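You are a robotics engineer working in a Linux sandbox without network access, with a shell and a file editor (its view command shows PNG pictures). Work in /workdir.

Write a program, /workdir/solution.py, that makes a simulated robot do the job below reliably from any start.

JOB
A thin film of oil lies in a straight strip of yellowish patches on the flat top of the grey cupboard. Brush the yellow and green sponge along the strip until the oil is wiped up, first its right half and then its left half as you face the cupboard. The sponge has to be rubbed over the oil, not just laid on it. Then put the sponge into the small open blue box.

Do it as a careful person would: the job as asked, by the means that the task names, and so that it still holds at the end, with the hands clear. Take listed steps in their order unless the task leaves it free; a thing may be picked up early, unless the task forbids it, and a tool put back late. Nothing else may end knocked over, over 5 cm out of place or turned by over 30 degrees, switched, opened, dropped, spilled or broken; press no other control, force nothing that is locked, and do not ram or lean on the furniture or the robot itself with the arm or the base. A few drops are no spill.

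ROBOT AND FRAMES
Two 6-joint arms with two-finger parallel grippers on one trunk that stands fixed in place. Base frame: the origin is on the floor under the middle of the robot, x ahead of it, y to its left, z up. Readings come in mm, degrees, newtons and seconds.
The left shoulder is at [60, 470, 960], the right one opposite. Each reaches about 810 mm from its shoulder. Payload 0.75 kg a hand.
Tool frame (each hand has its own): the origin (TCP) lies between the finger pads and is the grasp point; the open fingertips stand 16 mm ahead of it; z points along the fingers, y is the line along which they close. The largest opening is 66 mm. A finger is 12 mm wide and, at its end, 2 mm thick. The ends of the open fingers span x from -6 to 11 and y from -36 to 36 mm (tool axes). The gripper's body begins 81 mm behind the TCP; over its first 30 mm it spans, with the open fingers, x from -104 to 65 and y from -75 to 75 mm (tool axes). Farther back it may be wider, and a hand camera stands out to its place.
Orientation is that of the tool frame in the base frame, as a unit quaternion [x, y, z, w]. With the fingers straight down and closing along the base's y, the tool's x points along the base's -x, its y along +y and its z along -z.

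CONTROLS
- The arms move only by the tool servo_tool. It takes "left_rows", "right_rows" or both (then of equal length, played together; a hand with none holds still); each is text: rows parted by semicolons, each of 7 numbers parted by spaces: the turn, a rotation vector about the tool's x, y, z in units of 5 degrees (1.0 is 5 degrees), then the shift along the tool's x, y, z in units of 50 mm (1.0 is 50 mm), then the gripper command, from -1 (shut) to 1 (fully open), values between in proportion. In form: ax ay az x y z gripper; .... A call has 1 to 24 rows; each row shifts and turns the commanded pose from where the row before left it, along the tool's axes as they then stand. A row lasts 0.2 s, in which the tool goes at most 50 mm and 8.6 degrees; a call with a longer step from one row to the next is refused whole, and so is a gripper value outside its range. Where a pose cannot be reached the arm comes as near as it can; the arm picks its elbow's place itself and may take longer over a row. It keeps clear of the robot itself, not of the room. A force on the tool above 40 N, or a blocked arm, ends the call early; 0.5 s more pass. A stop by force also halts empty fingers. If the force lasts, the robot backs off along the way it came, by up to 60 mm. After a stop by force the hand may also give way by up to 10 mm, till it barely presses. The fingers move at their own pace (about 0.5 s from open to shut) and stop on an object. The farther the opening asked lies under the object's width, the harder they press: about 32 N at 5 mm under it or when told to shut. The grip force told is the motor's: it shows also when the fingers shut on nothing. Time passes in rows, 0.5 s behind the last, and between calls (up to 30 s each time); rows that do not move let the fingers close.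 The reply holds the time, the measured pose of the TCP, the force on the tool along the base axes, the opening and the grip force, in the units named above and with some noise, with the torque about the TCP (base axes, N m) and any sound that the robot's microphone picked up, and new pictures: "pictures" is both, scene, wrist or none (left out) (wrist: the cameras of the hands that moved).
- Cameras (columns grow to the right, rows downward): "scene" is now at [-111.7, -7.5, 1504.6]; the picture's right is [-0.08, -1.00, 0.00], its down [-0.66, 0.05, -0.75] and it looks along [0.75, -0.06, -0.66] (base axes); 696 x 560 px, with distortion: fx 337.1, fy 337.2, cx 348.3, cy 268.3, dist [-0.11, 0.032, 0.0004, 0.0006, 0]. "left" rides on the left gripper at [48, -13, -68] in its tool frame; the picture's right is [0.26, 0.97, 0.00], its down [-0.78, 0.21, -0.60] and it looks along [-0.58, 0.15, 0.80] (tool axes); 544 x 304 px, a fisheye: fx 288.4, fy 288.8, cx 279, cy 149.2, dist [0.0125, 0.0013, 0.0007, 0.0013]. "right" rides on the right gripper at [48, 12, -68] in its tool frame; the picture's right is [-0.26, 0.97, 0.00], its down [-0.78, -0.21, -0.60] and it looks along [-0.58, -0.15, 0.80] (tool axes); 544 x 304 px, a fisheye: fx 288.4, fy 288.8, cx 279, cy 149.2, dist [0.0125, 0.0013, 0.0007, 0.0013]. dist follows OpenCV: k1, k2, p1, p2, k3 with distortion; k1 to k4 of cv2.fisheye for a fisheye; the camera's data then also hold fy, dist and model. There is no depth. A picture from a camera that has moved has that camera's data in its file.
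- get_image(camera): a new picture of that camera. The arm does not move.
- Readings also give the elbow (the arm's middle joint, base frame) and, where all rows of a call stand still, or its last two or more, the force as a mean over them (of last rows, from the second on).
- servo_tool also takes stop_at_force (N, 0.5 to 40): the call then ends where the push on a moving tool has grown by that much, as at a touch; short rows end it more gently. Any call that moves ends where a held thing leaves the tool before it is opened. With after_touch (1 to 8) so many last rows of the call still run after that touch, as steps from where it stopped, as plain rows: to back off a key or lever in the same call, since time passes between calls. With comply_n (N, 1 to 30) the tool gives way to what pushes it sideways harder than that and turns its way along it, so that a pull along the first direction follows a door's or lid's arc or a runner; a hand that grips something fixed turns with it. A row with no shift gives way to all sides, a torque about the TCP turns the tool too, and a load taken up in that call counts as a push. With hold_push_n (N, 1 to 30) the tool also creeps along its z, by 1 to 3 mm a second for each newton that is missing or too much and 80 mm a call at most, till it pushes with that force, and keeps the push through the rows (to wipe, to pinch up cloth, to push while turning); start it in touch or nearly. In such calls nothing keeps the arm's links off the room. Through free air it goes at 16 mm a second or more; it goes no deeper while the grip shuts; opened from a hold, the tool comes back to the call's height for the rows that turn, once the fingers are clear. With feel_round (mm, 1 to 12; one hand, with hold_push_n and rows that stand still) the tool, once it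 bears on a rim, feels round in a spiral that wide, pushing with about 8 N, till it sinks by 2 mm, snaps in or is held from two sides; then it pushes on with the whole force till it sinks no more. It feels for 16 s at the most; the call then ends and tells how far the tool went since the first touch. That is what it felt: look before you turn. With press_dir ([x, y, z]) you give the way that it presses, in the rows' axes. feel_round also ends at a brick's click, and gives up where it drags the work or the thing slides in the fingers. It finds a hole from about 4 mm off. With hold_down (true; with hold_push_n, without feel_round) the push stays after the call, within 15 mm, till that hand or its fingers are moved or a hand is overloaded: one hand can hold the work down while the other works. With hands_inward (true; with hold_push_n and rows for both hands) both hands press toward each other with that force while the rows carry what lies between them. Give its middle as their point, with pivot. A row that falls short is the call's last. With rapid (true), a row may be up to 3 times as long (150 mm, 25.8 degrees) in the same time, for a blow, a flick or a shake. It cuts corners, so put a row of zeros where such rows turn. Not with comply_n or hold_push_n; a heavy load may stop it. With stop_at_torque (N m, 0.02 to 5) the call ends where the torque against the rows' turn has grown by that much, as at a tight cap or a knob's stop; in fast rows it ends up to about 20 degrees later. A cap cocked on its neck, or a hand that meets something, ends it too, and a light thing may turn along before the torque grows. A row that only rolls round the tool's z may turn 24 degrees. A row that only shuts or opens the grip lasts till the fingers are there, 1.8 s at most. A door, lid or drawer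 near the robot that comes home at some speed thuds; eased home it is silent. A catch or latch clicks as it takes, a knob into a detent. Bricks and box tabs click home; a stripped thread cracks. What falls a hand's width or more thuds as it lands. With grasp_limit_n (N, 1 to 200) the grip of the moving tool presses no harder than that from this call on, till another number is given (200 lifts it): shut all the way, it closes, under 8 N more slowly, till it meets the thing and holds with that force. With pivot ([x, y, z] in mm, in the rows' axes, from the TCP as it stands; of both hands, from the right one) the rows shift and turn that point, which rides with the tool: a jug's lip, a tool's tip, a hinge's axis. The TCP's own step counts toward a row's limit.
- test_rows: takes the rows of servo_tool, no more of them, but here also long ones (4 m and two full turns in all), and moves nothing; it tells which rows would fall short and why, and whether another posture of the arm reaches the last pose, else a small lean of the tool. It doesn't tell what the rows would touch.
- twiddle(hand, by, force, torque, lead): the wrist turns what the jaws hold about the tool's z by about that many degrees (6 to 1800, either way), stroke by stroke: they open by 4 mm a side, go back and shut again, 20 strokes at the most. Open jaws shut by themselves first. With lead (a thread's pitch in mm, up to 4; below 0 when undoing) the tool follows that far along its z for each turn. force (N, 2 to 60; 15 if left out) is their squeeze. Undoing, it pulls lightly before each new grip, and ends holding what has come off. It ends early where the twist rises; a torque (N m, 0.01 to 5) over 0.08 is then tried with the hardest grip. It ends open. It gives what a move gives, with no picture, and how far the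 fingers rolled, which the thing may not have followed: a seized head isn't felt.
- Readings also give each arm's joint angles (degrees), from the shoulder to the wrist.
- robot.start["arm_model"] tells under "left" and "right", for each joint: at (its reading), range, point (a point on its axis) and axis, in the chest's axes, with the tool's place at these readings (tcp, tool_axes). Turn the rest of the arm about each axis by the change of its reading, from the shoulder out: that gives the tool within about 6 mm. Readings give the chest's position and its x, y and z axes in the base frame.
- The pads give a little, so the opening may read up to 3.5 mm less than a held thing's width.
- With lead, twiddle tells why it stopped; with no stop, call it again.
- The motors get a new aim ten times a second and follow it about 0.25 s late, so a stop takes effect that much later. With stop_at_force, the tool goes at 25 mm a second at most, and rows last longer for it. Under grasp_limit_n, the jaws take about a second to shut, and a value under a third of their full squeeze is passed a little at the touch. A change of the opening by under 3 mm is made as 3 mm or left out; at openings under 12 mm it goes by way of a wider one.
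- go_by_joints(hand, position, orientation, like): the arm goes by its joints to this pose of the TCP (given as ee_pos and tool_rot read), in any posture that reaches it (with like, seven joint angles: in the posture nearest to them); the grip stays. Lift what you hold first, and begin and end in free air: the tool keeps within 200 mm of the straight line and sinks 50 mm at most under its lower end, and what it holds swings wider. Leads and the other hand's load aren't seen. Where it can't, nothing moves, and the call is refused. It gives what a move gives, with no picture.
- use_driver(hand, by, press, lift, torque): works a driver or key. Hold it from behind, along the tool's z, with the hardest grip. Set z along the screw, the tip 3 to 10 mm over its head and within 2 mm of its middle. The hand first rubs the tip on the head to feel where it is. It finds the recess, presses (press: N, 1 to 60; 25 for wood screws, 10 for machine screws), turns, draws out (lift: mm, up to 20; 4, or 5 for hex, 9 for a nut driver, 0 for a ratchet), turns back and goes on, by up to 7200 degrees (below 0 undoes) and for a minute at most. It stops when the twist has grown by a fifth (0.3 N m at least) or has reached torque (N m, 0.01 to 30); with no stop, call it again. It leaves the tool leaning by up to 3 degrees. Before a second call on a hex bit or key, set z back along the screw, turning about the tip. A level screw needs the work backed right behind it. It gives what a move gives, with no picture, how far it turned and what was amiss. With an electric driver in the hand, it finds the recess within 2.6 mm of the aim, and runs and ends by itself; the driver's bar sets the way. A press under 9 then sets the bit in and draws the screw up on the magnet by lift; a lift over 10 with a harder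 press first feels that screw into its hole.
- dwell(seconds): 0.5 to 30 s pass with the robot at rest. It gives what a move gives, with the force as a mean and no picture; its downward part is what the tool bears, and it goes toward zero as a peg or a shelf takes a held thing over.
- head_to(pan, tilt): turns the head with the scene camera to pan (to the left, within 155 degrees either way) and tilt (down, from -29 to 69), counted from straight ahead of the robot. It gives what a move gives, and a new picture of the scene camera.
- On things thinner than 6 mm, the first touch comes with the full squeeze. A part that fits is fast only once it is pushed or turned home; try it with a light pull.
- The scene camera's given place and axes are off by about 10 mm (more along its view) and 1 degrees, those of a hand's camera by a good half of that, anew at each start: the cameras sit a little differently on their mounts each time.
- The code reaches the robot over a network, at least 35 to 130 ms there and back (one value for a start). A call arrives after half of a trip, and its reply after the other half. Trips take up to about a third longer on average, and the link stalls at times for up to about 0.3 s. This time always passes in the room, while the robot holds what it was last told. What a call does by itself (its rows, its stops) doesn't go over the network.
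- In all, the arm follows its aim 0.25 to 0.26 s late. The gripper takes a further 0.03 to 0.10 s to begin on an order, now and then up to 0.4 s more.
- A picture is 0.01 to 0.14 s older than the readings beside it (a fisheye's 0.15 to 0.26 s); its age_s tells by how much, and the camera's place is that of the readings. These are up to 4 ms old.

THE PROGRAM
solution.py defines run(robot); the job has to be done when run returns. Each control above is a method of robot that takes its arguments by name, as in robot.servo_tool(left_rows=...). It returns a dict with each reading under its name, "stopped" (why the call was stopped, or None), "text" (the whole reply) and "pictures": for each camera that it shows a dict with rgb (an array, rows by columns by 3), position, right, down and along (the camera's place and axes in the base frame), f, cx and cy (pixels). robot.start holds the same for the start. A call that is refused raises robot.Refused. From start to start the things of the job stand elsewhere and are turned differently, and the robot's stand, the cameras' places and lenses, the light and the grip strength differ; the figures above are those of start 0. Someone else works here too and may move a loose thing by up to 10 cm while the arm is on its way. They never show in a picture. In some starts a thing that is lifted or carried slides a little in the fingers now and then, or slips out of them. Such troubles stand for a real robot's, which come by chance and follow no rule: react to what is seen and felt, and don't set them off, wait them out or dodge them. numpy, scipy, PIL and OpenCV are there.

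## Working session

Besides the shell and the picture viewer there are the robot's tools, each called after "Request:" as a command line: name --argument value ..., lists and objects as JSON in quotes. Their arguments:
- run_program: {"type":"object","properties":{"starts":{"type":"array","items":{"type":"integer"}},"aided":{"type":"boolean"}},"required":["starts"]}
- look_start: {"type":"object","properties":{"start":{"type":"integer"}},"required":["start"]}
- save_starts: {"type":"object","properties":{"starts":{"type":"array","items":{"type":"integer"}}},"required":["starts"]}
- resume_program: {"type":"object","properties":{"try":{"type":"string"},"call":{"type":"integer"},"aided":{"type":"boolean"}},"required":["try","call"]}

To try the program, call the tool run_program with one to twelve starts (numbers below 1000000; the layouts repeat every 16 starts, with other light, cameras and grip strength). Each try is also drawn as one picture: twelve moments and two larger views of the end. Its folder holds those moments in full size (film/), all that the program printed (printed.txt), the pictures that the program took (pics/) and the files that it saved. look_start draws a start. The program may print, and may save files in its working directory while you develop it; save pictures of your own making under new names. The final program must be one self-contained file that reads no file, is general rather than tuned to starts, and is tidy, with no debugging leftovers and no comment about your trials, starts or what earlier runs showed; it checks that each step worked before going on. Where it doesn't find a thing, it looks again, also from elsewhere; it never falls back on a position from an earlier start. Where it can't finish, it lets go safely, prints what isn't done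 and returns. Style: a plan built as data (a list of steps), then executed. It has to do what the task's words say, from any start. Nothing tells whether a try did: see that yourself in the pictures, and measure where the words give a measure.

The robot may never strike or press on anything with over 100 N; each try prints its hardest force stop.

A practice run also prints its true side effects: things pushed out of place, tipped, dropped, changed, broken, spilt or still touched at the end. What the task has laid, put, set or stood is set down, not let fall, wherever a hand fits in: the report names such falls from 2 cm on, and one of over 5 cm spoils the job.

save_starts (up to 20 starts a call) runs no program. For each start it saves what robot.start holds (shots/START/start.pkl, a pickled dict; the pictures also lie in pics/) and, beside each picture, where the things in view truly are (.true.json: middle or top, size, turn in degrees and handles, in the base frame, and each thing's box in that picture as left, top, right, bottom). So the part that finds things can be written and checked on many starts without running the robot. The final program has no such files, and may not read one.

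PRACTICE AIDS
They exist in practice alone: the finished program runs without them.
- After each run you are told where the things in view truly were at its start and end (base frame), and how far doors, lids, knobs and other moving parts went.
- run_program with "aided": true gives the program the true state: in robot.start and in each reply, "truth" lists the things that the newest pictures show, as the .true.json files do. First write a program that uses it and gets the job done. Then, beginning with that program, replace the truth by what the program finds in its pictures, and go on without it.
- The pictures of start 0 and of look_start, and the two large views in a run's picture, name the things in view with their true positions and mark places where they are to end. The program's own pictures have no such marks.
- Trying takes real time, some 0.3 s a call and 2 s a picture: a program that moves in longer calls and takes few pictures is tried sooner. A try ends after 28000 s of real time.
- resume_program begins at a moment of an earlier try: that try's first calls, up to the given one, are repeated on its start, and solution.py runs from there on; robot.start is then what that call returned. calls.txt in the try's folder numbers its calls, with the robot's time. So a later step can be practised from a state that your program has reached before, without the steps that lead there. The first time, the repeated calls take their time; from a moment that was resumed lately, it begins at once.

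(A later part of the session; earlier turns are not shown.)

```bash
cd /workdir; ls; ls dev; wc -l dev/main.py; sed -n 1,330p dev/main.py
```

```text
dev
pics
runs
shots
solution.py
start0
a.png
b.png
build.sh
calls.py
cam.py
core1.py
e1.py
e10.py
e2.py
e3.py
e4.py
e5.py
e6.py
e7.py
e8.py
e9.py
ed.py
ends.py
final_v1.py
fing.py
g0.py
g1.py
h1.py
h2.py
ld.py
lib0.py
m0.png
m1.png
m2.png
m3.png
main.py
main_v1.py
main_v2.py
mix.py
montage.py
sheet.py
t1.py
t10.py
t11.py
t12.py
t13.py
t14.py
t15.py
t16.py
t17.py
t18.py
t19.py
t2.py
t20.py
t21.py
t22.py
t23.py
t24.py
t25.py
t26.py
t27.py
t28.py
t3.py
t4.py
t5.py
t6.py
t7.py
t8.py
t9.py
tops.png
tr.py
v.py
vis0.py
1032 dev/main.py
"""Wipe a strip of oil off the cupboard with the sponge, then put the sponge into the blue box.

The right hand takes the sponge across its width and wipes the right half. The left hand takes it
over across its thickness, which leaves the fingers room to open inside the box, wipes the left
half and stands it in the box. Lengths are in mm, angles in degrees and forces in N.
"""
import re
from collections import namedtuple
from itertools import product

import cv2
import numpy as np
from scipy.ndimage import map_coordinates, median_filter
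from scipy.optimize import least_squares
from scipy.spatial.transform import Rotation


class Setback(Exception):
    """An action did not go as meant; its step may be tried again."""


# ---------------------------------------------------------------- geometry

UP = np.array([0.0, 0.0, 1.0])


def turn(vector):
    return cv2.Rodrigues(np.radians(np.array(vector, float)))[0]


def rx(angle):
    return turn([angle, 0, 0])


def ry(angle):
    return turn([0, angle, 0])


def rz(angle):
    return turn([0, 0, angle])


def unit(v):
    return v / (np.linalg.norm(v, axis=-1, keepdims=True) + 1e-12)


def bearing(v):
    return np.degrees(np.arctan2(v[1], v[0]))


class Pose:
    """A frame with origin p and axes R. Calling it maps points out of that frame."""

    def __init__(self, p=(0, 0, 0), R=np.eye(3)):
        self.p, self.R = np.array(p, float), R

    def __matmul__(self, other):
        return Pose(self.p + self.R @ other.p, self.R @ other.R)

    def __call__(self, points):
        return np.asarray(points, float) @ self.R.T + self.p

    def inverse(self):
        return Pose(-self.R.T @ self.p, self.R.T)

    def moved(self, shift):
        return Pose(self.p + shift, self.R)

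    def turned(self, R, pivot):
        return Pose(pivot + R @ (self.p - pivot), R @ self.R)

    def level(self):
        return Pose(self.p, rz(bearing(self.R[:, 0])))

    def swing_to(self, other):
        return Rotation.from_matrix(self.R.T @ other.R).as_rotvec(degrees=True)

    def gap(self, other):
        return np.linalg.norm(other.p - self.p), np.linalg.norm(self.swing_to(other))

    def toward(self, other, share):
        return Pose(self.p + share * (other.p - self.p), self.R @ turn(share * self.swing_to(other)))

    def steps_to(self, other, longest, widest):
        distance, angle = self.gap(other)
        count = int(max(distance / longest, angle / widest)) + 1
        return [self.toward(other, (i + 1) / count) for i in range(count)]


class Block:
    """The shape of a thing: a block with rounded corners, about its middle, with z up."""

    def __init__(self, name, size, radius, bevel=0.0, lying=np.eye(3)):
        half, arc, corner = np.array(size) / 2, np.radians(np.linspace(0, 90, 5)), []
        for slope in np.radians([0, 45, 90] if bevel else [0]):
            r = radius - bevel * (1 - np.cos(slope))
            corner += [half + [r * np.cos(a) - radius, r * np.sin(a) - radius, bevel * (np.sin(slope) - 1)]
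                       for a in arc]
        self.name = name
        self.points = np.vstack([np.array(corner) * signs for signs in product((-1, 1), repeat=3)]) @ lying.T
        self.half = self.points.max(0)
        self.lattice = np.array(list(product(np.linspace(-1, 1, 5), repeat=3))) * self.half


# ---------------------------------------------------------------- the things and the hands

CUPBOARD_HEIGHT = 900.0
BOX_WALL = 3.0
BOX = Block("box", (130, 100, 80), 7)
FLAT, ON_SIDE, ON_END = SPONGE = [Block("sponge", (94, 64, 31), 7.4, 1.5, lying)
                                  for lying in (np.eye(3), rx(90), ry(90))]

FULL_OPENING = 66.0
FINGERTIP = np.array([5.0, 0.0, 15.3])
# Edges of a finger as its hand's camera sees them: from, to (y from the pad outward), samples.
FINGER_EDGES = [((14.95, 12.9, -10.0), (9.85, 2.0, 15.3), 20),
                ((9.8, 0.0, 15.3), (0.0, 0.0, 15.3), 12),
                ((0.0, 0.0, 15.3), (-13.9, 3.66, -25.0), 20)]
# Cross-sections of a finger: z, least x, greatest x, thickness.
FINGER_SECTIONS = [(16, 0, 10, 2), (3, -4, 13, 8), (-10, -9, 15, 13), (-22, -13, 17, 17),
                   (-35, -17, 19, 20), (-50, -20, 20, 20), (-65, -20, 20, 20)]
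# The gripper's rail, its camera and the bracket opposite the camera.
HAND_BODY = np.array([*product((-30, 30), range(-75, 76, 30), (-81, -130)),
                      *product((42, 65), (-24, 0, 24), (-64, -88)),
                      *product((-104, -65), (-24, 0, 24), (-95, -140))], float)


def pointing(tip, tilt, camera_ahead=False, roll=0.0):
    """The tool's pose with its fingertips at tip, pointing down and by tilt toward +x."""
    R = rx(-roll) @ ry(180 - tilt) @ rz(180 * camera_ahead)
    return Pose(tip - R @ FINGERTIP, R)


# How each hand holds the sponge: the way it lies, the tool's pose in its frame, the opening.
Grasp = namedtuple("Grasp", "block hold opening")
GRASPS = {"right": Grasp(FLAT, pointing([0, 0, -5], 35, True), 35.0),
          "left": Grasp(ON_SIDE, pointing([-18, 0, 6], 25), 14.0)}
# The sponge is as wide as the open hand, so the rolled hand lowers one finger beside it, moves
# over until the other finger is past the far side, and straightens: tip y, tip z, roll, pace.
ROLL_IN = [(5, 51, 11, 20), (5, 33, 11, 6), (5, 19, 11, 4), (-2, 19, 11, 2), (-3.5, 11, 0, 2.5)]
HANDOVER = Pose([430, 0, 160], rz(139) @ ry(12) @ rx(-53))
FLAT_TO_SIDE = Pose(R=rz(180) @ rx(-90))
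BEFORE_RIGHT_ARM = np.array([420.0, -200.0])
# How each hand wipes: the sponge's angle to the strip, how far its middle overruns the first and
# the last patch, how deep it is pressed, and its sway in its own axes. The soft sponge trails the
# hand; swaying at the end of a stroke lets it catch up.
Stroke = namedtuple("Stroke", "angle before beyond press sway")
STROKES = {"right": Stroke(0, 50, -18, 4, (0, 5, 0)), "left": Stroke(-135, 45, 48, 9, (16, 0, 0))}
ROUNDS_PER_WIPE = 4
DESCENT = (100, 70, 45, 20, 0)
RELEASE_OPENING = 40.0


# ---------------------------------------------------------------- vision

OIL_CELL = 2.5
Sighting = namedtuple("Sighting", "block pose misfit")


def camera_pose(picture):
    axes = np.array([picture["right"], picture["down"], picture["along"]], float).T
    return Pose(picture["position"], Rotation.from_matrix(axes).as_matrix())


def sample(image, uv):
    return map_coordinates(image, [uv[..., 1], uv[..., 0]], order=1, mode="nearest")


def sharpest(images, uv, across, reach):
    """Slide each point along its direction onto the sharpest edge within reach."""
    step = across[:, None]
    probe = uv[:, None] + step * np.arange(-reach, reach, 0.1)[:, None]
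    contrast = sum((sample(image, probe + step) - sample(image, probe - step))**2 for image in images)
    return probe[np.arange(len(uv)), contrast.argmax(1)]


def grown(mask, pixels):
    return cv2.dilate(mask.astype(np.uint8), np.ones((2 * pixels + 1,) * 2, np.uint8)) > 0


class View:
    """A white-balanced picture with the pose and the lens of its camera."""

    def __init__(self, picture, pose):
        self.pose = pose
        self.fisheye = picture.get("model") == "fisheye"
        self.K = np.array([[picture["f"], 0, picture["cx"]],
                           [0, picture.get("fy", picture["f"]), picture["cy"]], [0, 0, 1.0]])
        self.dist = np.array(picture.get("dist", np.zeros(5)), float)
        self.rgb = cv2.GaussianBlur(np.asarray(picture["rgb"], np.float32), (0, 0), 0.9)
        some = self.rgb[::4, ::4].reshape(-1, 3)
        grey = some[(some.min(1) > 45) & (some.min(1) > 0.72 * some.max(1)) & (some.max(1) < 245)]
        if len(grey) > 100:
            self.rgb /= np.median(grey / grey.mean(1, keepdims=True), axis=0)

    def lens(self, X):
        k = self.dist
        if self.fisheye:
            r = np.hypot(X[..., 0], X[..., 1]) + 1e-12
            t = np.arctan2(r, X[..., 2])
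            scale = t * (1 + k[0] * t**2 + k[1] * t**4 + k[2] * t**6 + k[3] * t**8) / r
            x, y = X[..., 0] * scale, X[..., 1] * scale
        else:
            depth = np.maximum(X[..., 2], 1.0)
            a, b = X[..., 0] / depth, X[..., 1] / depth
            r = a * a + b * b
            scale = 1 + k[0] * r + k[1] * r**2 + k[4] * r**3
            x = a * scale + 2 * k[2] * a * b + k[3] * (r + 2 * a * a)
            y = b * scale + k[2] * (r + 2 * b * b) + 2 * k[3] * a * b
        return np.stack([self.K[0, 0] * x + self.K[0, 2], self.K[1, 1] * y + self.K[1, 2]], -1)

    def project(self, points):
        return self.lens(self.pose.inverse()(points))

    def rays(self, uv):
        model = cv2.fisheye if self.fisheye else cv2
        xy = model.undistortPoints(np.array(uv, float).reshape(-1, 1, 2), self.K, self.dist)[:, 0]
        return unit(np.c_[xy, np.ones(len(xy))] @ self.pose.R.T)

    def at_height(self, uv, z):
        rays = self.rays(uv)
        return self.pose.p + rays * (z - self.pose.p[2]) / np.minimum(rays[:, 2:], -1e-3)

    def in_frame(self, uv):
        return ((uv > 3) & (uv < np.array(self.rgb.shape[1::-1]) - 4)).all(-1)

    def tint(self, name):
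        """How strongly each pixel has the thing's colours."""
        r, g, b = np.moveaxis(self.rgb, 2, 0)
        return (b - np.maximum(r, g)) / (b + 12) if name == "box" else (g - b) / (g + 12)

    def green(self):
        """The pixels in the green of the sponge's pad, be it deep or washed out by glare."""
        r, g, b = np.moveaxis(self.rgb, 2, 0)
        excess = g - np.maximum(r, b)
        pale = (excess > np.maximum(4.5, 0.04 * g)) & (g - r > 0.6 * (g - b)) & (g < 215)
        return pale | (excess > 0.12 * (g + 12))

    def mask(self, name):
        if name == "box":
            found = self.tint(name) > 0.33
        else:
            found = self.green() | ((self.tint(name) > 0.26) & (self.rgb[..., 0] < 1.3 * self.rgb[..., 1]))
        found = cv2.morphologyEx(found.astype(np.uint8), cv2.MORPH_CLOSE, np.ones((3, 3)))
        return cv2.morphologyEx(found, cv2.MORPH_OPEN, np.ones((3, 3)))

    def outlines(self, name, darkest=0.55):
        """Edge points of the largest regions in the thing's colours, but for those against the dark."""
        contours, _ = cv2.findContours(self.mask(name), cv2.RETR_EXTERNAL, cv2.CHAIN_APPROX_NONE)
        tint, light = self.tint(name), self.rgb.max(2)
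        for contour in sorted(contours, key=cv2.contourArea, reverse=True)[:6]:
            uv = contour[:, 0].astype(float)
            outward = unit(np.roll(uv, -3, 0) - np.roll(uv, 3, 0))[:, ::-1] * [-1, 1]
            beside = sample(light, uv + 4 * outward) * self.in_frame(uv)
            edge = sharpest([tint], uv, outward, 2.4)[beside > darkest * np.percentile(beside, 75)]
            if len(edge) >= 40:
                yield edge[::1 + len(edge) // 300]

    def silhouette(self, points):
        drawn = np.zeros(self.rgb.shape[:2], np.uint8)
        uv = np.clip(self.project(points), -5000, 5000).round().astype(np.int32)
        return cv2.fillConvexPoly(drawn, cv2.convexHull(uv), 1) > 0

    def shows(self, name, points, least):
        """Whether the thing's colours fill that share of the points' silhouette and stay within it."""
        mask, inside = self.mask(name), self.silhouette(points)
        filled, strayed = mask[inside].sum(), mask[grown(inside, 20) & ~grown(inside, 2)].sum()
        debug('shows', name, int(inside.sum()), int(filled), int(strayed))
        return filled >= least * inside.sum() and strayed < 0.01 * inside.sum()


def fit_block(view, edge, block, guess, doubt, pivot, first_turns=((0, 0, 0),)):
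    """Fit a block's silhouette to edge points, starting from each of the turns about the pivot.
    doubt tells how unsure the guess is: in three shifts and in three turns."""
    rays = view.rays(edge)
    ahead = unit(rays.mean(0))
    side = unit(np.cross(view.pose.R[:, 1], ahead))
    axes = np.c_[side, np.cross(ahead, side), ahead]

    def flat(X):
        X = X @ axes
        return X[:, :2] / np.maximum(X[:, 2:], 0.05 * np.linalg.norm(X, axis=1, keepdims=True)) * view.K[0, 0]

    def pose(x):
        return guess.moved(x[:3]).turned(turn(x[3:]), pivot)

    def outside(x):
        points = flat(pose(x)(block.points) - view.pose.p)
        hull = points[cv2.convexHull(points.astype(np.float32), returnPoints=False)[:, 0]]
        normals = unit(np.roll(hull, -1, 0) - hull)[:, ::-1] * [1, -1]
        return (seen @ normals.T - (hull * normals).sum(1)).max(1)

    def cost(x, scale):
        d = outside(x)
        return scale * np.r_[np.sign(d) * np.sqrt(np.log1p((d / scale)**2) * 100 / len(d)), x / doubt]

    def refined(x):
        for scale in (4.0, 1.0):
            x = least_squares(cost, x, args=(scale,), max_nfev=30, ftol=1e-4, x_scale=5.0).x
        return x

    seen = flat(rays)
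    best = min((refined(np.r_[0.0, 0, 0, angles]) for angles in first_turns),
               key=lambda x: np.linalg.norm(cost(x, 1.0)))
    return Sighting(block, pose(best), np.minimum(np.abs(outside(best)), 3).mean())


def mottling(view, sighting):
    """How far the broad face toward the camera is from having one colour. A flat and a standing
    sponge can have the same outline; this tells them apart."""
    block, pose, _ = sighting
    thin = block.half.argmin()
    facing = block.points[:, thin] * pose.inverse()(view.pose.p)[thin] > 0
    share = view.green()[view.silhouette(pose(block.points[facing]))].mean()
    return min(share, 1 - share)


def find_block(view, blocks, top):
    """The best sighting of one of the blocks resting on the cupboard's top, or None."""
    sightings, mask = [], view.mask(blocks[0].name)
    for edge, block in product(view.outlines(blocks[0].name), blocks):
        height = top + block.half[2]
        middle = view.at_height(edge.mean(0), height)[0]
        size = np.ptp(edge, axis=0).max() / np.ptp(view.project(middle + block.points), axis=0).max()
        if not (200 < middle[0] < 850 and abs(middle[1]) < 620 and 0.4 < size < 2.5):
            continue
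        fit = fit_block(view, edge, block, Pose(middle), [500, 500, 5, 1, 1, 500], middle,
                        [UP * heading for heading in (-45, 0, 45, 90)])
        filled = mask[view.silhouette(fit.pose(block.points))]
        if fit.misfit < 1.2 and abs(fit.pose.p[2] - height) < 50 and filled.sum() > 0.55 * len(filled):
```

```bash
cd /workdir; sed -n 330,700p dev/main.py
```

```text
        if fit.misfit < 1.2 and abs(fit.pose.p[2] - height) < 50 and filled.sum() > 0.55 * len(filled):
            resting = Pose(view.at_height(view.project(fit.pose.p), height)[0], fit.pose.level().R)
            sightings.append(fit._replace(pose=resting))
    debug('cands', [(int(s.block.half[2]), round(float(s.misfit), 2), round(float(mottling(view, s)), 2)) for s in sightings])
    return min(sightings, key=lambda sighting: sighting.misfit + 4 * mottling(view, sighting), default=None)


def oil_map(view, top):
    """Points on the top, how much yellower each is than its surroundings, and which are in view."""
    x, y = np.mgrid[250:800:OIL_CELL, -450:550:OIL_CELL]
    points = np.dstack([x, y, np.full(x.shape, top)])
    uv = view.project(points)
    r, g, b = (sample(c, uv) + 5 for c in np.moveaxis(view.rgb, 2, 0))
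    covered = grown(view.mask("sponge") | view.mask("box"), 3)
    bare = view.in_frame(uv) & (sample(covered.astype(float), uv) == 0) & (g > 0.5 * np.median(g))
    yellow = cv2.GaussianBlur(np.log((r + g) / 2 / b) * bare, (0, 0), 1.6)
    yellow -= cv2.resize(median_filter(yellow[::4, ::4], 11), yellow.shape[::-1])
    return points, yellow * bare, bare


def find_strip(view, top):
    """The middles of the longest straight row of oil patches, from right to left, or None."""
    points, yellow, _ = oil_map(view, top)
    count, labels, stats, _ = cv2.connectedComponentsWithStats((yellow > 0.1).astype(np.uint8))
    patches = np.array([points[labels == i].mean(0) for i in range(1, count)
                        if stats[i, 4] * OIL_CELL**2 > 180 and stats[i, 2:4].max() * OIL_CELL < 70])
    best = []
    for first, second in product(patches, repeat=2):
        if second[1] <= first[1]:
            continue
        along, aside, _ = Pose(first, rz(bearing(second - first))).inverse()(patches).T
        row = [i for i in np.argsort(along) if along[i] > -1 and abs(aside[i]) < 15]
        row = np.split(row, np.flatnonzero(np.diff(along[row]) > 75) + 1)[0]
        best = max(best, patches[row], key=len)
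    return best if len(best) >= 3 else None


def seat_camera(view, mount, opening):
    """A hand camera's true place on its hand, from the fingers' edges, and the share that match."""
    points, along = [], []
    for a, b, count in FINGER_EDGES:
        a, b = np.array(a), np.array(b)
        points.append(a + (b - a) * np.linspace(0.1, 0.9, count)[:, None] + [0, opening / 2, 0])
        along.append(np.tile(unit(b - a), (count, 1)))
    points = np.vstack(points + [p * [1, -1, 1] for p in points])
    along = np.vstack(along + [a * [-1, 1, -1] for a in along])

    def drawn(x):
        to_camera = (mount @ Pose(x[:3], turn(x[3:]))).inverse()
        uv = view.lens(to_camera(points))
        return uv, unit(view.lens(to_camera(points + 0.1 * along)) - uv)[:, ::-1] * [-1, 1]

    def cost(x, edge, across):
        return np.r_[((drawn(x)[0] - edge) * across).sum(1), x / [12, 12, 15, 1, 1, 1]]

    light = np.log(view.rgb.max(2) + 30)
    shifts = np.mgrid[-15:15.1:0.75, -15:15.1:0.75, -21:21.1:1.5].reshape(3, -1).T
    uv, step = view.lens(mount.inverse()(points[::3]) - shifts[:, None]), 2.5 * drawn(np.zeros(6))[1][::3]
    score = np.tanh((sample(light, uv + step) - sample(light, uv - step)) / 0.2).mean(1)
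    x = np.r_[shifts[score.argmax()], 0, 0, 0]
    for reach in (4, 3, 2):
        uv, across = drawn(x)
        edge = sharpest(np.moveaxis(view.rgb, 2, 0), uv, across, reach)
        result = least_squares(cost, x, args=(edge, across), loss="soft_l1", f_scale=0.5)
        x = result.x
    return mount @ Pose(x[:3], turn(x[3:])), np.mean(np.abs(result.fun[:-6]) < 0.8)


# ---------------------------------------------------------------- arms

class Arm:
    """One arm with its gripper and camera. Paths are lists of joint angles."""

    ROLL_LIMIT = 173.0

    def __init__(self, robot, side, readings):
        self.robot, self.side, self.readings, self.grasp = robot, side, readings, GRASPS[side]
        model = robot.start["arm_model"][side]
        chain = np.array([model["point"][1], model["point"][3], model["point"][5], model["tcp"]], float)
        self.shoulder = chain[0] + robot.start["chest position"]
        self.upper, self.fore, self.hand = np.linalg.norm(np.diff(chain, axis=0), axis=1)
        self.span = self.upper + self.fore - 6
        self.home = Pose(self.shoulder + [240, 0, 200], ry(180))
        self.sense = np.zeros(6)
        self.skew = np.zeros(3)
        self.opening = FULL_OPENING
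        self.hold = None
        self.given_mount = self.pose.inverse() @ camera_pose(robot.start["pictures"][side])
        self.mount, self.mount_match = self.given_mount, 0.0

    def read(self, name):
        return np.array(self.readings[f"{self.side}_{name}"], float)

    def skewed(self, pose, sign=1):
        """The tool's true pose when the motors tell this one; with sign -1 the other way round."""
        return Pose(pose.p, turn(sign * rz(bearing(pose.p - self.shoulder)) @ self.skew) @ pose.R)

    @property
    def pose(self):
        return self.skewed(Pose(self.read("ee_pos"), Rotation.from_quat(self.read("tool_rot")).as_matrix()))

    def holds(self):
        if self.read("grasp_force") < 1.2:
            self.hold = None
        return self.hold is not None

    def check_hold(self):
        if not self.holds():
            raise Setback("the sponge slipped out of the fingers")

    def placing(self, frame):
        """The tool's pose that puts the held sponge at a frame."""
        self.check_hold()
        return frame @ self.hold

    def forward(self, q):
        upper, fore = rz(q[0]) @ ry(q[1]), rz(q[0]) @ ry(q[1] + q[2])
        R = fore @ rz(q[3]) @ ry(q[4]) @ rz(q[5])
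        wrist = self.shoulder + upper[:, 2] * self.upper + fore[:, 2] * self.fore
        return self.skewed(Pose(wrist + R[:, 2] * self.hand, R))

    def wrist(self, pose):
        return pose.p - self.skewed(pose, -1).R[:, 2] * self.hand - self.shoulder

    def joints(self, pose, roll_near=0.0):
        """The joint angles that come nearest to a pose."""
        wrist = self.wrist(pose)
        a, b, d = self.upper, self.fore, min(np.linalg.norm(wrist), self.span)
        cosines = (d**2 - a**2 - b**2) / (2 * a * b), (d**2 + a**2 - b**2) / (2 * a * d), unit(wrist)[2]
        bend, inner, rise = np.degrees(np.arccos(np.clip(cosines, -1, 1)))
        M = (rz(bearing(wrist)) @ ry(rise - inner + bend)).T @ self.skewed(pose, -1).R
        roll = roll_near + (bearing(M[2] * [-1, 1, 1]) - roll_near + 180) % 360 - 180
        return np.array([bearing(wrist), rise - inner, bend, bearing(M[:, 2]),
                         np.degrees(np.arccos(np.clip(M[2, 2], -1, 1))),
                         np.clip(roll, -self.ROLL_LIMIT, self.ROLL_LIMIT)])

    def ease(self, pose):
        """What a pose leaves of the arm's reach and of the wrist's range; below 0 it can't be taken."""
        q = self.joints(pose)
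        return min(self.span - np.linalg.norm(self.wrist(pose)), 130 - abs(q[3]), q[4] - 10, 123 - q[4])

    def reaching(self, pose, pivot, bottom=None, bend=45):
        """The pose, leaned about the pivot till the elbow keeps that bend; its lowest point at bottom."""
        axis, bulk = unit(np.cross(pivot - self.shoulder, UP)), self.bulk()
        for angle in range(0, 37, 3):
            leaned = pose.turned(turn(angle * axis), pivot)
            if bottom is not None:
                leaned = leaned.moved(UP * (bottom - leaned(bulk)[:, 2].min()))
            if np.linalg.norm(self.wrist(leaned)) < (self.upper + self.fore) * np.cos(np.radians(bend / 2)):
                break
        return leaned

    def fingers(self, opening):
        return np.array([(x, sign * (opening / 2 + thickness), z)
                         for z, *sides, thickness in FINGER_SECTIONS for x in sides for sign in (-1, 1)])

    def load(self):
        return self.hold.inverse()(self.grasp.block.lattice) if self.hold else np.empty((0, 3))

    def bulk(self):
        """Points all over the hand and what it holds, in the tool's frame."""
        return np.vstack([HAND_BODY, self.fingers(self.opening), self.load()])

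    def line(self, poses, pace):
        """The path through poses in straight lines, at pace mm a row."""
        path = [self.joints(poses[0])]
        for a, b in zip(poses, poses[1:]):
            for pose in a.steps_to(b, pace, min(7, pace)):
                path.append(self.joints(pose, path[-1][5]))
        return path[1:]

    def arc(self, start, goal):
        """The path on which all joints turn evenly."""
        a, b = self.joints(start), self.joints(goal)
        return list(np.linspace(a, b, int(max(start.gap(goal)[0] / 28, np.abs(b - a).max() / 7)) + 2)[1:])

    def aim(self, q):
        """The command that gets the joints to q against sag, and against friction in the sense they turn."""
        reach = np.linalg.norm(self.wrist(self.forward(q))[:2])
        slack = np.array([0.12, reach / 420, 0.45, 0.15, 0.25, 0.18])
        return self.skewed(self.forward(q + slack * self.sense - [0, reach / 300, 0, 0, 0, 0]), -1)

    def rows(self, path):
        """The rows that lead from here along a path, each with the index of the point it heads for."""
        q = self.joints(self.pose)
        last, grip = self.aim(q), 2 * self.opening / FULL_OPENING - 1
        for index, (before, after) in enumerate(zip([q] + path, path)):
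            self.sense = np.clip(self.sense + (after - before) / 0.06, -1, 1)
            for aim in last.steps_to(self.aim(after), 48, 8.4):
                row = np.r_[last.swing_to(aim) / 5, last.inverse()(aim.p) / 50, grip]
                yield " ".join(f"{value:.5f}" for value in row), index
                last = aim

    def play(self, path):
        """Run a path till it ends or a call is stopped. Gives what is left of it, and the stop."""
        rows = list(self.rows(path))
        for first in range(0, len(rows), 24):
            texts, indices = zip(*rows[first:first + 24])
            reply = self.robot.servo_tool(**{f"{self.side}_rows": "; ".join(texts)})
            self.readings.update(reply)
            if self.hold:
                self.check_hold()
            if reply["stopped"]:
                self.sense = np.zeros(6)
                row = re.search(r"row (\d+)", reply["stopped"])
                begun = indices[:max(int(row[1]), 1) if row else 1]
                return path[begun[-1]:], reply["stopped"]
        return [], None

    def follow(self, path):
        """Run a path to its end. It goes on after a stop that is not from meeting anything: a soft
        load may be reported lost while it is held, and a stretched arm's friction reads as force."""
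        path, stops = path + path[-1:], []
        while path:
            path, stopped = self.play(path)
            if stopped:
                stuck = any(np.linalg.norm(self.pose.p - earlier) < 2 for earlier in stops)
                friction = "force" in stopped and self.joints(self.pose)[2] < 65 and not stuck
                if not (friction or "left the tool" in stopped) or len(stops) > 20:
                    raise Setback(stopped)
                stops.append(self.pose.p)

    def slide(self, *goals, pace=12):
        self.follow(self.line([self.pose, *goals], pace))

    def set_opening(self, opening):
        self.opening, self.hold = opening, None
        self.follow([self.joints(self.pose)] * 4)

    def open_fully(self):
        if self.read("width") < FULL_OPENING - 0.5:
            self.set_opening(FULL_OPENING)

    def take(self, sponge):
        """Close the fingers on the sponge, whose frame is given; they centre and square it."""
        hold = sponge.inverse() @ self.pose
        squaring = turn(np.degrees(np.cross(hold.R[:, 1], self.grasp.hold.R[:, 1])))
        self.set_opening(self.grasp.opening)
        self.hold = Pose(hold.p * [1, 0, 1], squaring @ hold.R)
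        return self.holds()

    def draw_off(self, goal, opening):
        """Open and withdraw to a pose. The sponge may cling to a finger, so they flutter on the way."""
        self.set_opening(opening)
        for pose in self.pose.steps_to(goal, 8, 8):
            self.opening = opening - 5
            self.slide(pose)
            self.set_opening(opening)

    def view(self):
        picture = self.robot.get_image(camera=self.side)["pictures"][self.side]
        if self.mount_match < 0.95 and self.read("width") > FULL_OPENING - 2:
            mount, match = seat_camera(View(picture, Pose()), self.given_mount, self.read("width"))
            debug('seat', self.side, mount.p, match)
            if match > max(self.mount_match, 0.7):
                self.mount, self.mount_match = mount, match
        return View(picture, self.pose @ self.mount)


# ---------------------------------------------------------------- the job

def outside(sighting, points):
    """How far the points stay outside a thing."""
    return (np.abs(sighting.pose.inverse()(points)) - sighting.block.half).max(1).min()


def corners(sighting):
    return sighting.pose(sighting.block.points)


class Job:
    """What is known of the scene, and the actions and checks that the plan is made of."""

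    def __init__(self, robot):
        readings = dict(robot.start)
        self.robot = robot
        self.arms = {side: Arm(robot, side, readings) for side in ("right", "left")}
        self.top = CUPBOARD_HEIGHT
        self.box = self.sponge = self.strip = None
        self.head_error, self.anchors = Pose(), {}
        self.wipes = {"right": 0, "left": 0}

    # Looking.

    def scene(self):
        picture = self.robot.get_image(camera="scene")["pictures"]["scene"]
        return View(picture, camera_pose(picture) @ self.head_error)

    def viewpoints(self):
        """Views of the cupboard's top: from the head, then from the free hands."""
        yield self.scene()
        for pan, tilt in ((-15, 52), (15, 52), (0, 45)):
            self.robot.head_to(pan=pan, tilt=tilt)
            yield self.scene()
        for arm in self.arms.values():
            if not arm.holds():
                for share in (0.6, 0.1):
                    self.aim_camera(arm, np.array([480, share * arm.shoulder[1], self.top]), 340)
                    view = arm.view()
                    self.park(arm)
                    yield view

    def search(self, name, finder):
        for view in self.viewpoints():
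            found = finder(view)
            if found is not None:
                debug('found', name, found)
                return found
        raise Setback(f"the {name} is nowhere to be seen")

    def locate(self, blocks):
        return self.search(blocks[0].name, lambda view: find_block(view, blocks, self.top))

    def box_stays(self, least=0.3):
        return self.scene().shows("box", corners(self.box), least)

    def track_box(self):
        self.park()
        if not self.box_stays():
            self.box = self.locate([BOX])

    def aim_camera(self, arm, target, distance):
        R = rz(bearing(target - arm.shoulder)) @ ry(180)
        self.travel(arm, arm.reaching(Pose(target - R @ arm.mount(UP * distance), R), target))

    def close_look(self, arm, expected, leeway, first_turns=((0, 0, 0),)):
        """Measure a thing on the top with a hand's camera; it has to be where it is expected."""
        view = arm.view()
        for edge in view.outlines(expected.block.name):
            fit = fit_block(view, edge, expected.block, expected.pose.level(), [500, 500, 8, 3, 3, 30],
                            arm.pose.p, first_turns)
            debug('close', fit, 'tip', (fit.pose.inverse() @ arm.pose)(FINGERTIP), 'slant', expected.pose.level().swing_to(fit.pose))
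            if fit.misfit < 1.5 and max(expected.pose.gap(fit.pose)) < leeway and fit.pose.R[2, 2] > 0.97:
                return fit
        raise Setback(f"the {expected.block.name} is no longer where it was")

    def measure(self, arm, seen):
        """Measure what the head has seen with a hand's camera. Its slant tells how the hand is skewed
        and, if the head still sees it in the same place, its place tells how the head camera is off."""
        fit = self.close_look(arm, seen, 120, [(0, 0, 0), (5, 0, 0), (-5, 0, 0), (0, 5, 0), (0, -5, 0)])
        view = self.scene()
        unmoved = view.shows(seen.block.name, corners(seen), 0.2)
        if not unmoved and fit.pose.gap(seen.pose)[0] > 50:
            raise Setback(f"the {seen.block.name} has been moved")
        skew = fit.pose.R @ fit.pose.swing_to(seen.pose if unmoved else fit.pose.level())
        measured = fit._replace(pose=fit.pose.turned(turn(skew), arm.pose.p))
        arm.skew += rz(-bearing(arm.pose.p - arm.shoulder)) @ skew
        debug('skew', arm.side, arm.skew, measured, 'gap', fit.pose.gap(seen.pose)[0])
        if unmoved and "sponge" not in self.anchors:
            self.align_head(view, seen, measured)
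        return measured

    def align_head(self, view, seen, measured):
        """Correct the top's height and the head camera's pose by all that the hands have measured."""
        given = view.pose @ self.head_error.inverse()
        self.anchors[seen.block.name] = given, measured, view.project(seen.pose.p)
        self.top = np.mean([thing.pose.p[2] - thing.block.half[2] for _, thing, _ in self.anchors.values()])

        def miss(camera, thing, uv):
            return view.lens(camera.inverse()([*thing.pose.p[:2], self.top + thing.block.half[2]])) - uv

        def cost(x):
            error = Pose(x[:3], turn(x[3:]))
            misses = [miss(camera @ error, thing, uv) for camera, thing, uv in self.anchors.values()]
            return np.r_[np.ravel(misses), x / [10, 10, 15, 1, 1, 1]]

        x = least_squares(cost, np.zeros(6)).x
        self.head_error = Pose(x[:3], turn(x[3:]))
        debug('aligned', x, self.top)

    # Moving about.
```

```bash
cd /workdir; sed -n 700,1100p dev/main.py
```

```text
    # Moving about.

    def room(self, points):
        """How far the points stay off the top and the things on it."""
        things = [thing for thing in (self.box, self.sponge) if thing]
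        return min([points[:, 2].min() - self.top] + [outside(thing, points) for thing in things])

    def travel(self, arm, goal):
        """Go to a pose, rising as high as it takes to pass over everything."""
        if arm.ease(goal) < 0:
            raise Setback(f"the {arm.side} arm cannot reach {goal.p.round()}")
        if max(arm.pose.gap(goal)) < 10:
            return
        bulk = arm.bulk()
        for height in self.top + np.arange(0, 241, 20):
            up, over = (end.moved(UP * max(height - end.p[2], 0)) for end in (arm.pose, goal))
            arc = arm.arc(up, over)
            if all(self.room(arm.forward(q)(bulk)) > 20 for q in [arm.joints(up)] + arc):
                break
        arm.follow(arm.line([arm.pose, up], 15) + arc + arm.line([over, goal], 15))

    def aside(self, arm, height):
        """The pose that holds the sponge at a height over the top, away from the box."""
        spot = BEFORE_RIGHT_ARM if arm.side == "right" else self.half("left")[0, :2] - [25, 20]
        frame = Pose([*spot, self.top], rz(90 + STROKES[arm.side].angle))
        return arm.reaching(arm.placing(frame), frame.p, self.top + height)

    def park(self, *arms):
        """Take the hands out of the head camera's view of the top."""
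        for arm in arms or sorted(self.arms.values(), key=Arm.holds):
            self.travel(arm, self.aside(arm, 150) if arm.holds() else arm.home)

    # Steps and their checks.

    def survey(self):
        """Find the box, and measure it from near by to tie the cameras and the left arm together."""
        left = self.arms["left"]
        self.robot.head_to(pan=0, tilt=45)
        for arm in self.arms.values():
            arm.view()
        self.park()
        self.box = self.locate([BOX])
        for distance in (280, 250):
            self.aim_camera(left, self.box.pose.p, distance)
            self.box = self.measure(left, self.box)
        self.park()
        self.box = self.locate([BOX])

    def surveyed(self):
        return "box" in self.anchors and self.box_stays()

    def fetch(self, side):
        """Get the sponge into that hand, from wherever it is."""
        for _ in range(10):
            if self.holds(side):
                return
            if self.holds("right"):
                self.hand_over()
            else:
                self.pick_up([self.arms[name] for name in (side, "right")])
        raise Setback(f"the sponge does not get into the {side} hand")

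    def holds(self, side):
        return self.arms[side].holds()

    def pick_up(self, arms):
        """Pick the sponge off the top or, where none of the arms can, shift it so that one can."""
        self.track_box()
        seen = self.sponge = self.locate(SPONGE)
        for arm, half_turn in product(arms, (0, 180)):
            frame = seen.pose @ Pose(R=rz(half_turn))
            grip = frame @ arm.grasp.hold
            if (arm.grasp.block is seen.block and frame.R[:, 0] @ (frame.p - arm.shoulder) >= 0
                    and arm.ease(grip.moved(UP * 30)) > 5 and outside(self.box, grip(arm.bulk())) > 15):
                return self.grasp(arm, seen._replace(pose=frame))
        return self.drag(seen)

    def grasp(self, arm, seen):
        """Steer the fingers round the sponge by the hand's camera, close them and lift."""
        frame = seen.pose
        arm.open_fully()
        self.travel(arm, arm.reaching(frame.moved(UP * 80) @ arm.grasp.hold, frame.p, bend=35))
        sponge = self.measure(arm, seen)
        tip, tilt = arm.grasp.hold(FINGERTIP), arm.grasp.hold.R
        away = np.sign(frame.R[:, 1] @ (arm.shoulder - frame.p)) or 1
        for y, z, roll, pace in (ROLL_IN if seen.block is FLAT else [(0, 45, 0, 20)]) + [(0, 0, 0, 4)] * 2:
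            R = rx(-away * roll) @ tilt
            arm.slide(sponge.pose @ Pose(tip + [0, away * y, z] - R @ FINGERTIP, R), pace=pace)
            sponge = self.close_look(arm, sponge, 15)
        miss = (sponge.pose.inverse() @ arm.pose)(FINGERTIP) - tip
        if np.linalg.norm(miss) > 10 or not arm.take(sponge.pose):
            raise Setback("the fingers did not get round the sponge")
        self.sponge = None
        arm.slide(arm.pose.moved(UP * 45), pace=8)

    def drag(self, sponge):
        """Press the fingertips on the sponge and draw it toward the right arm; if it stands, tip it flat."""
        start = sponge.pose(UP * (sponge.block.half[2] - 9))
        shift = np.r_[BEFORE_RIGHT_ARM - start[:2], 0]
        shift = unit(shift) * min(np.linalg.norm(shift), 130)
        if sponge.block is not FLAT:
            across = sponge.pose.R[:, sponge.block.half.argmin()]
            shift = across * np.copysign(60, across @ shift)
        for arm in sorted(self.arms.values(), key=lambda arm: np.linalg.norm(start - arm.shoulder)):
            poses = [arm.reaching(Pose(tip, rz(bearing(tip - arm.shoulder))) @ pointing(np.zeros(3), 15), tip)
                     for tip in (start + UP * 60, start, start + shift, start + shift + UP * 60)]
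            swept = [pose(arm.bulk()) for a, b in zip(poses, poses[1:]) for pose in a.steps_to(b, 20, 20)]
            if min(map(arm.ease, poses)) > 0 and outside(self.box, np.vstack(swept)) > 5:
                arm.set_opening(20)
                self.travel(arm, poses[0])
                arm.slide(*poses[1:], pace=6)
                return
        raise Setback("neither hand can get at the sponge")

    def hand_over(self):
        """Pass the sponge from the right hand to the left, above the top."""
        right, left = self.arms["right"], self.arms["left"]
        self.travel(right, right.placing(HANDOVER.moved(UP * self.top)))
        sponge = right.pose @ right.hold.inverse() @ Pose([0, 0, -6]) @ FLAT_TO_SIDE
        left.open_fully()
        self.travel(left, sponge @ left.grasp.hold @ Pose([45, 0, -85]))
        for stand_off in (45, 0, None):
            view = left.view()
            view.pose = sponge.inverse() @ view.pose
            fits = [fit_block(view, edge, ON_SIDE, Pose(), [12, 12, 12, 1, 4, 2], np.zeros(3))
                    for edge in view.outlines("sponge", darkest=0)]
            fits = [fit for fit in fits if fit.misfit < 2.4 and max(Pose().gap(fit.pose)) < 35]
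            if not fits:
                raise Setback("the left hand does not see the sponge")
            debug('handover', fits[0].pose.p, Pose().swing_to(fits[0].pose), fits[0].misfit)
            sponge = sponge @ fits[0].pose
            if stand_off is not None:
                left.slide(sponge @ left.grasp.hold @ Pose([0, 0, -stand_off]), pace=8)
        if not left.take(sponge):
            raise Setback("the left hand missed the sponge")
        right.open_fully()
        right.slide(right.pose @ Pose([0, 0, -90]), pace=8)
        self.park(right)

    def find_oil(self):
        self.park()
        self.strip = self.search("oil", lambda view: find_strip(view, self.top))

    def oil_found(self):
        return self.strip is not None

    def half(self, side):
        count = len(self.strip)
        return self.strip[:(count + 1) // 2] if side == "right" else self.strip[count // 2:]

    def round_trip(self, arm, effort):
        """The corners of one round over the arm's half of the strip, in reach and clear of the box.
        With more effort it is longer, presses deeper and comes nearer to the box."""
        patches, along = self.half(arm.side), unit(self.strip[-1] - self.strip[0])
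        stroke, bulk = STROKES[arm.side], arm.bulk()

        def ends(patch, way, overrun):
            for swerve, cut in product(range(-60, 61, 15), range(0, 61, 10)):
                frame = Pose(patch + way * (overrun + 7 * effort - cut),
                             rz(bearing(along) + stroke.angle + swerve))
                upright = arm.placing(frame)
                pose = arm.reaching(upright, frame.p, self.top - stroke.press - 2 * effort, bend=30)
                bend, roll = arm.joints(pose)[[2, 5]]
                if arm.ease(pose) > 0 and abs(roll) < 165:
                    swayed = [pose.moved(sign * frame.R @ stroke.sway) for sign in (-1, 1)]
                    strain = pose.gap(upright)[1] / 2 + max(55 - bend, 0) / 5
                    yield swayed, roll, abs(swerve) / 10 + (cut / 10)**2 + strain

        def cost(pair):
            (first, first_roll, first_cost), (last, last_roll, last_cost) = pair
            if abs(first_roll - last_roll) > 120:
                return np.inf
            swept = [a.toward(b, share)(bulk) for a, b in zip(first, last) for share in np.linspace(0, 1, 4)]
            room = outside(self.box, np.vstack(swept))
            return first_cost + last_cost + max(18 - 5 * effort - room, 0) if room > 3 else np.inf

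        pairs = product(ends(patches[0], -along, stroke.before), ends(patches[-1], along, stroke.beyond))
        best = min(pairs, key=cost, default=None)
        if best is None or cost(best) == np.inf:
            raise Setback(f"the {arm.side} hand has no room to wipe")
        (first, *_), (last, *_) = best
        debug('stroke', [(p[0].p.round().tolist(), p[1].p.round().tolist(), round(float(c), 1)) for p, _, c in best], float(cost(best)))
        return [first[0], *last, *last, first[1]]

    def wipe(self, side):
        """Rub the sponge to and fro along that half of the strip."""
        self.fetch(side)
        arm = self.arms[side]
        self.track_box()
        trip = self.round_trip(arm, min(self.wipes[side], 2))
        self.travel(arm, arm.reaching(trip[0], trip[0].p, self.top + 25, bend=30))
        if not self.box_stays(least=0):
            raise Setback("the box has been moved")
        arm.slide(*trip * ROUNDS_PER_WIPE, trip[-1].moved(UP * 40), pace=10)
        self.wipes[side] += 1

    def wiped(self, side):
        """Whether that half has been rubbed and shows no oil; if it is partly hidden, rubbed twice.
        A faint tinge that outlasts more and more rubbing is taken for the top's own."""
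        wipes = self.wipes[side]
        if not wipes:
            return False
        self.park()
        points, yellow, bare = oil_map(self.scene(), self.top)
        spots = (np.linalg.norm(points[:, :, None] - self.half(side), axis=3) < 21).any(2)
        debug('oil', side, '%.3f' % yellow[spots].max(), bare[spots].mean())
        return yellow[spots].max() < 0.014 + 0.008 * wipes and (bare[spots].all() or wipes > 1)

    def way_into_box(self, arm):
        """The poses from above the rim down to the floor that leave the most room to the walls."""
        floor, into_box = self.top + BOX_WALL, self.box.pose.inverse()
        inner = np.vstack([arm.fingers(RELEASE_OPENING), arm.load()])

        def room(pose):
            x, y, z = into_box(pose(inner)).T
            walls = np.minimum(BOX.half[0] - np.abs(x), BOX.half[1] - np.abs(y)) - BOX_WALL
            return min(np.maximum(walls, z - BOX.half[2]).min(), outside(self.box, pose(HAND_BODY)))

        ways = []
        placements = product((0, 180), range(-16, 17, 8), (0, 4, 8), range(-8, 9, 4))
        for (half_turn, swerve, x, y), bend in product(placements, (42, 32, 22)):
            frame = self.box.pose @ Pose(R=rz(half_turn)) @ Pose([x, y, 0], rz(swerve))
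            upright = arm.placing(frame)
            way = [arm.reaching(upright, frame.p, floor + height, bend) for height in DESCENT]
            if all(arm.ease(pose) > 0 and abs(arm.joints(pose)[5]) < 165 for pose in (way[0], way[-1])):
                least = min(map(room, way))
                if least > -5:
                    ways.append((least - way[-1].gap(upright)[1] / 10 + (bend - 42) / 7, way))
        if not ways:
            raise Setback("the hand cannot get into the box")
        debug('way', max(w[0] for w in ways))
        return max(ways, key=lambda option: option[0])[1]

    def stow(self):
        """Stand the sponge on the floor of the box."""
        self.fetch("left")
        arm = self.arms["left"]
        self.park()
        self.box = self.locate([BOX])
        way = self.way_into_box(arm)
        self.travel(arm, way[0])
        arm.slide(way[0])
        if not self.box_stays():
            raise Setback("the box has been moved")
        self.set_down(arm, way, RELEASE_OPENING)

    def set_down(self, arm, way, opening):
        """Lower the sponge along a way, come back up and see that it has stayed behind."""
        resting = way[-1](arm.load())
        for _ in range(3):
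            for pose in way[1:]:
                arm.slide(pose, pace=6)
            arm.draw_off(way[2], opening)
            arm.slide(way[1], way[0], pace=8)
            view = arm.view()
            debug('left behind', view.mask("sponge").sum(), view.silhouette(resting).sum())
            if view.mask("sponge").sum() < 1.8 * view.silhouette(resting).sum():
                return
        raise Setback("the sponge clings to the fingers")

    def stowed(self):
        """Whether the sponge shows within the box's rim, and nowhere beyond it."""
        if self.holds("left") or self.holds("right"):
            return False
        self.park()
        self.box = self.locate([BOX])
        return self.scene().shows("sponge", corners(self.box)[BOX.points[:, 2] > 0], 0.03)

    def back_off(self):
        """After a setback, draw the empty hands back from whatever they are near."""
        for arm in self.arms.values():
            if not arm.holds() and arm.pose.gap(arm.home)[0] > 30:
                arm.set_opening(max(arm.opening, RELEASE_OPENING))
                if arm.grasp.block is FLAT:
                    arm.open_fully()
                arm.slide(arm.pose @ Pose([0, 0, -60]), pace=6)
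        self.park()

    def let_go(self):
        """Set the sponge down on the top, if a hand holds it, and take the hands away."""
        for arm in self.arms.values():
            if arm.holds():
                way = [self.aside(arm, height) for height in DESCENT]
                self.travel(arm, way[0])
                self.set_down(arm, way, FULL_OPENING)
        self.back_off()


# ---------------------------------------------------------------- the plan

Step = namedtuple("Step", "name action check arguments")
PLAN = [
    Step("find the box", Job.survey, Job.surveyed, ()),
    Step("pick up the sponge", Job.fetch, Job.holds, ("right",)),
    Step("find the oil", Job.find_oil, Job.oil_found, ()),
    Step("wipe the right half of the strip", Job.wipe, Job.wiped, ("right",)),
    Step("pass the sponge to the left hand", Job.fetch, Job.holds, ("left",)),
    Step("wipe the left half of the strip", Job.wipe, Job.wiped, ("left",)),
    Step("put the sponge into the box and take the hands away", Job.stow, Job.stowed, ()),
]
ATTEMPTS = 4


def perform(job, step):
    """Repeat a step's action until its check passes; False if it never does."""
    set_back = False
    for attempt in range(ATTEMPTS + 1):
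        try:
            if set_back:
                set_back = False
                job.back_off()
            if step.check(job, *step.arguments):
                return True
            if attempt < ATTEMPTS:
                debug('==', step.name)
                step.action(job, *step.arguments)
        except (Setback, job.robot.Refused) as reason:
            print(f"Setback in '{step.name}': {reason}")
            set_back = True
    return False


def run(robot):
    job = Job(robot)
    for index, step in enumerate(PLAN):
        if not perform(job, step):
            try:
                job.let_go()
            except (Setback, robot.Refused) as reason:
                print(f"Could not clear the hands: {reason}")
            print("Not done: " + "; ".join(step.name for step in PLAN[index:]))
            return
    print("Done: the oil is wiped up and the sponge is in the box.")
```

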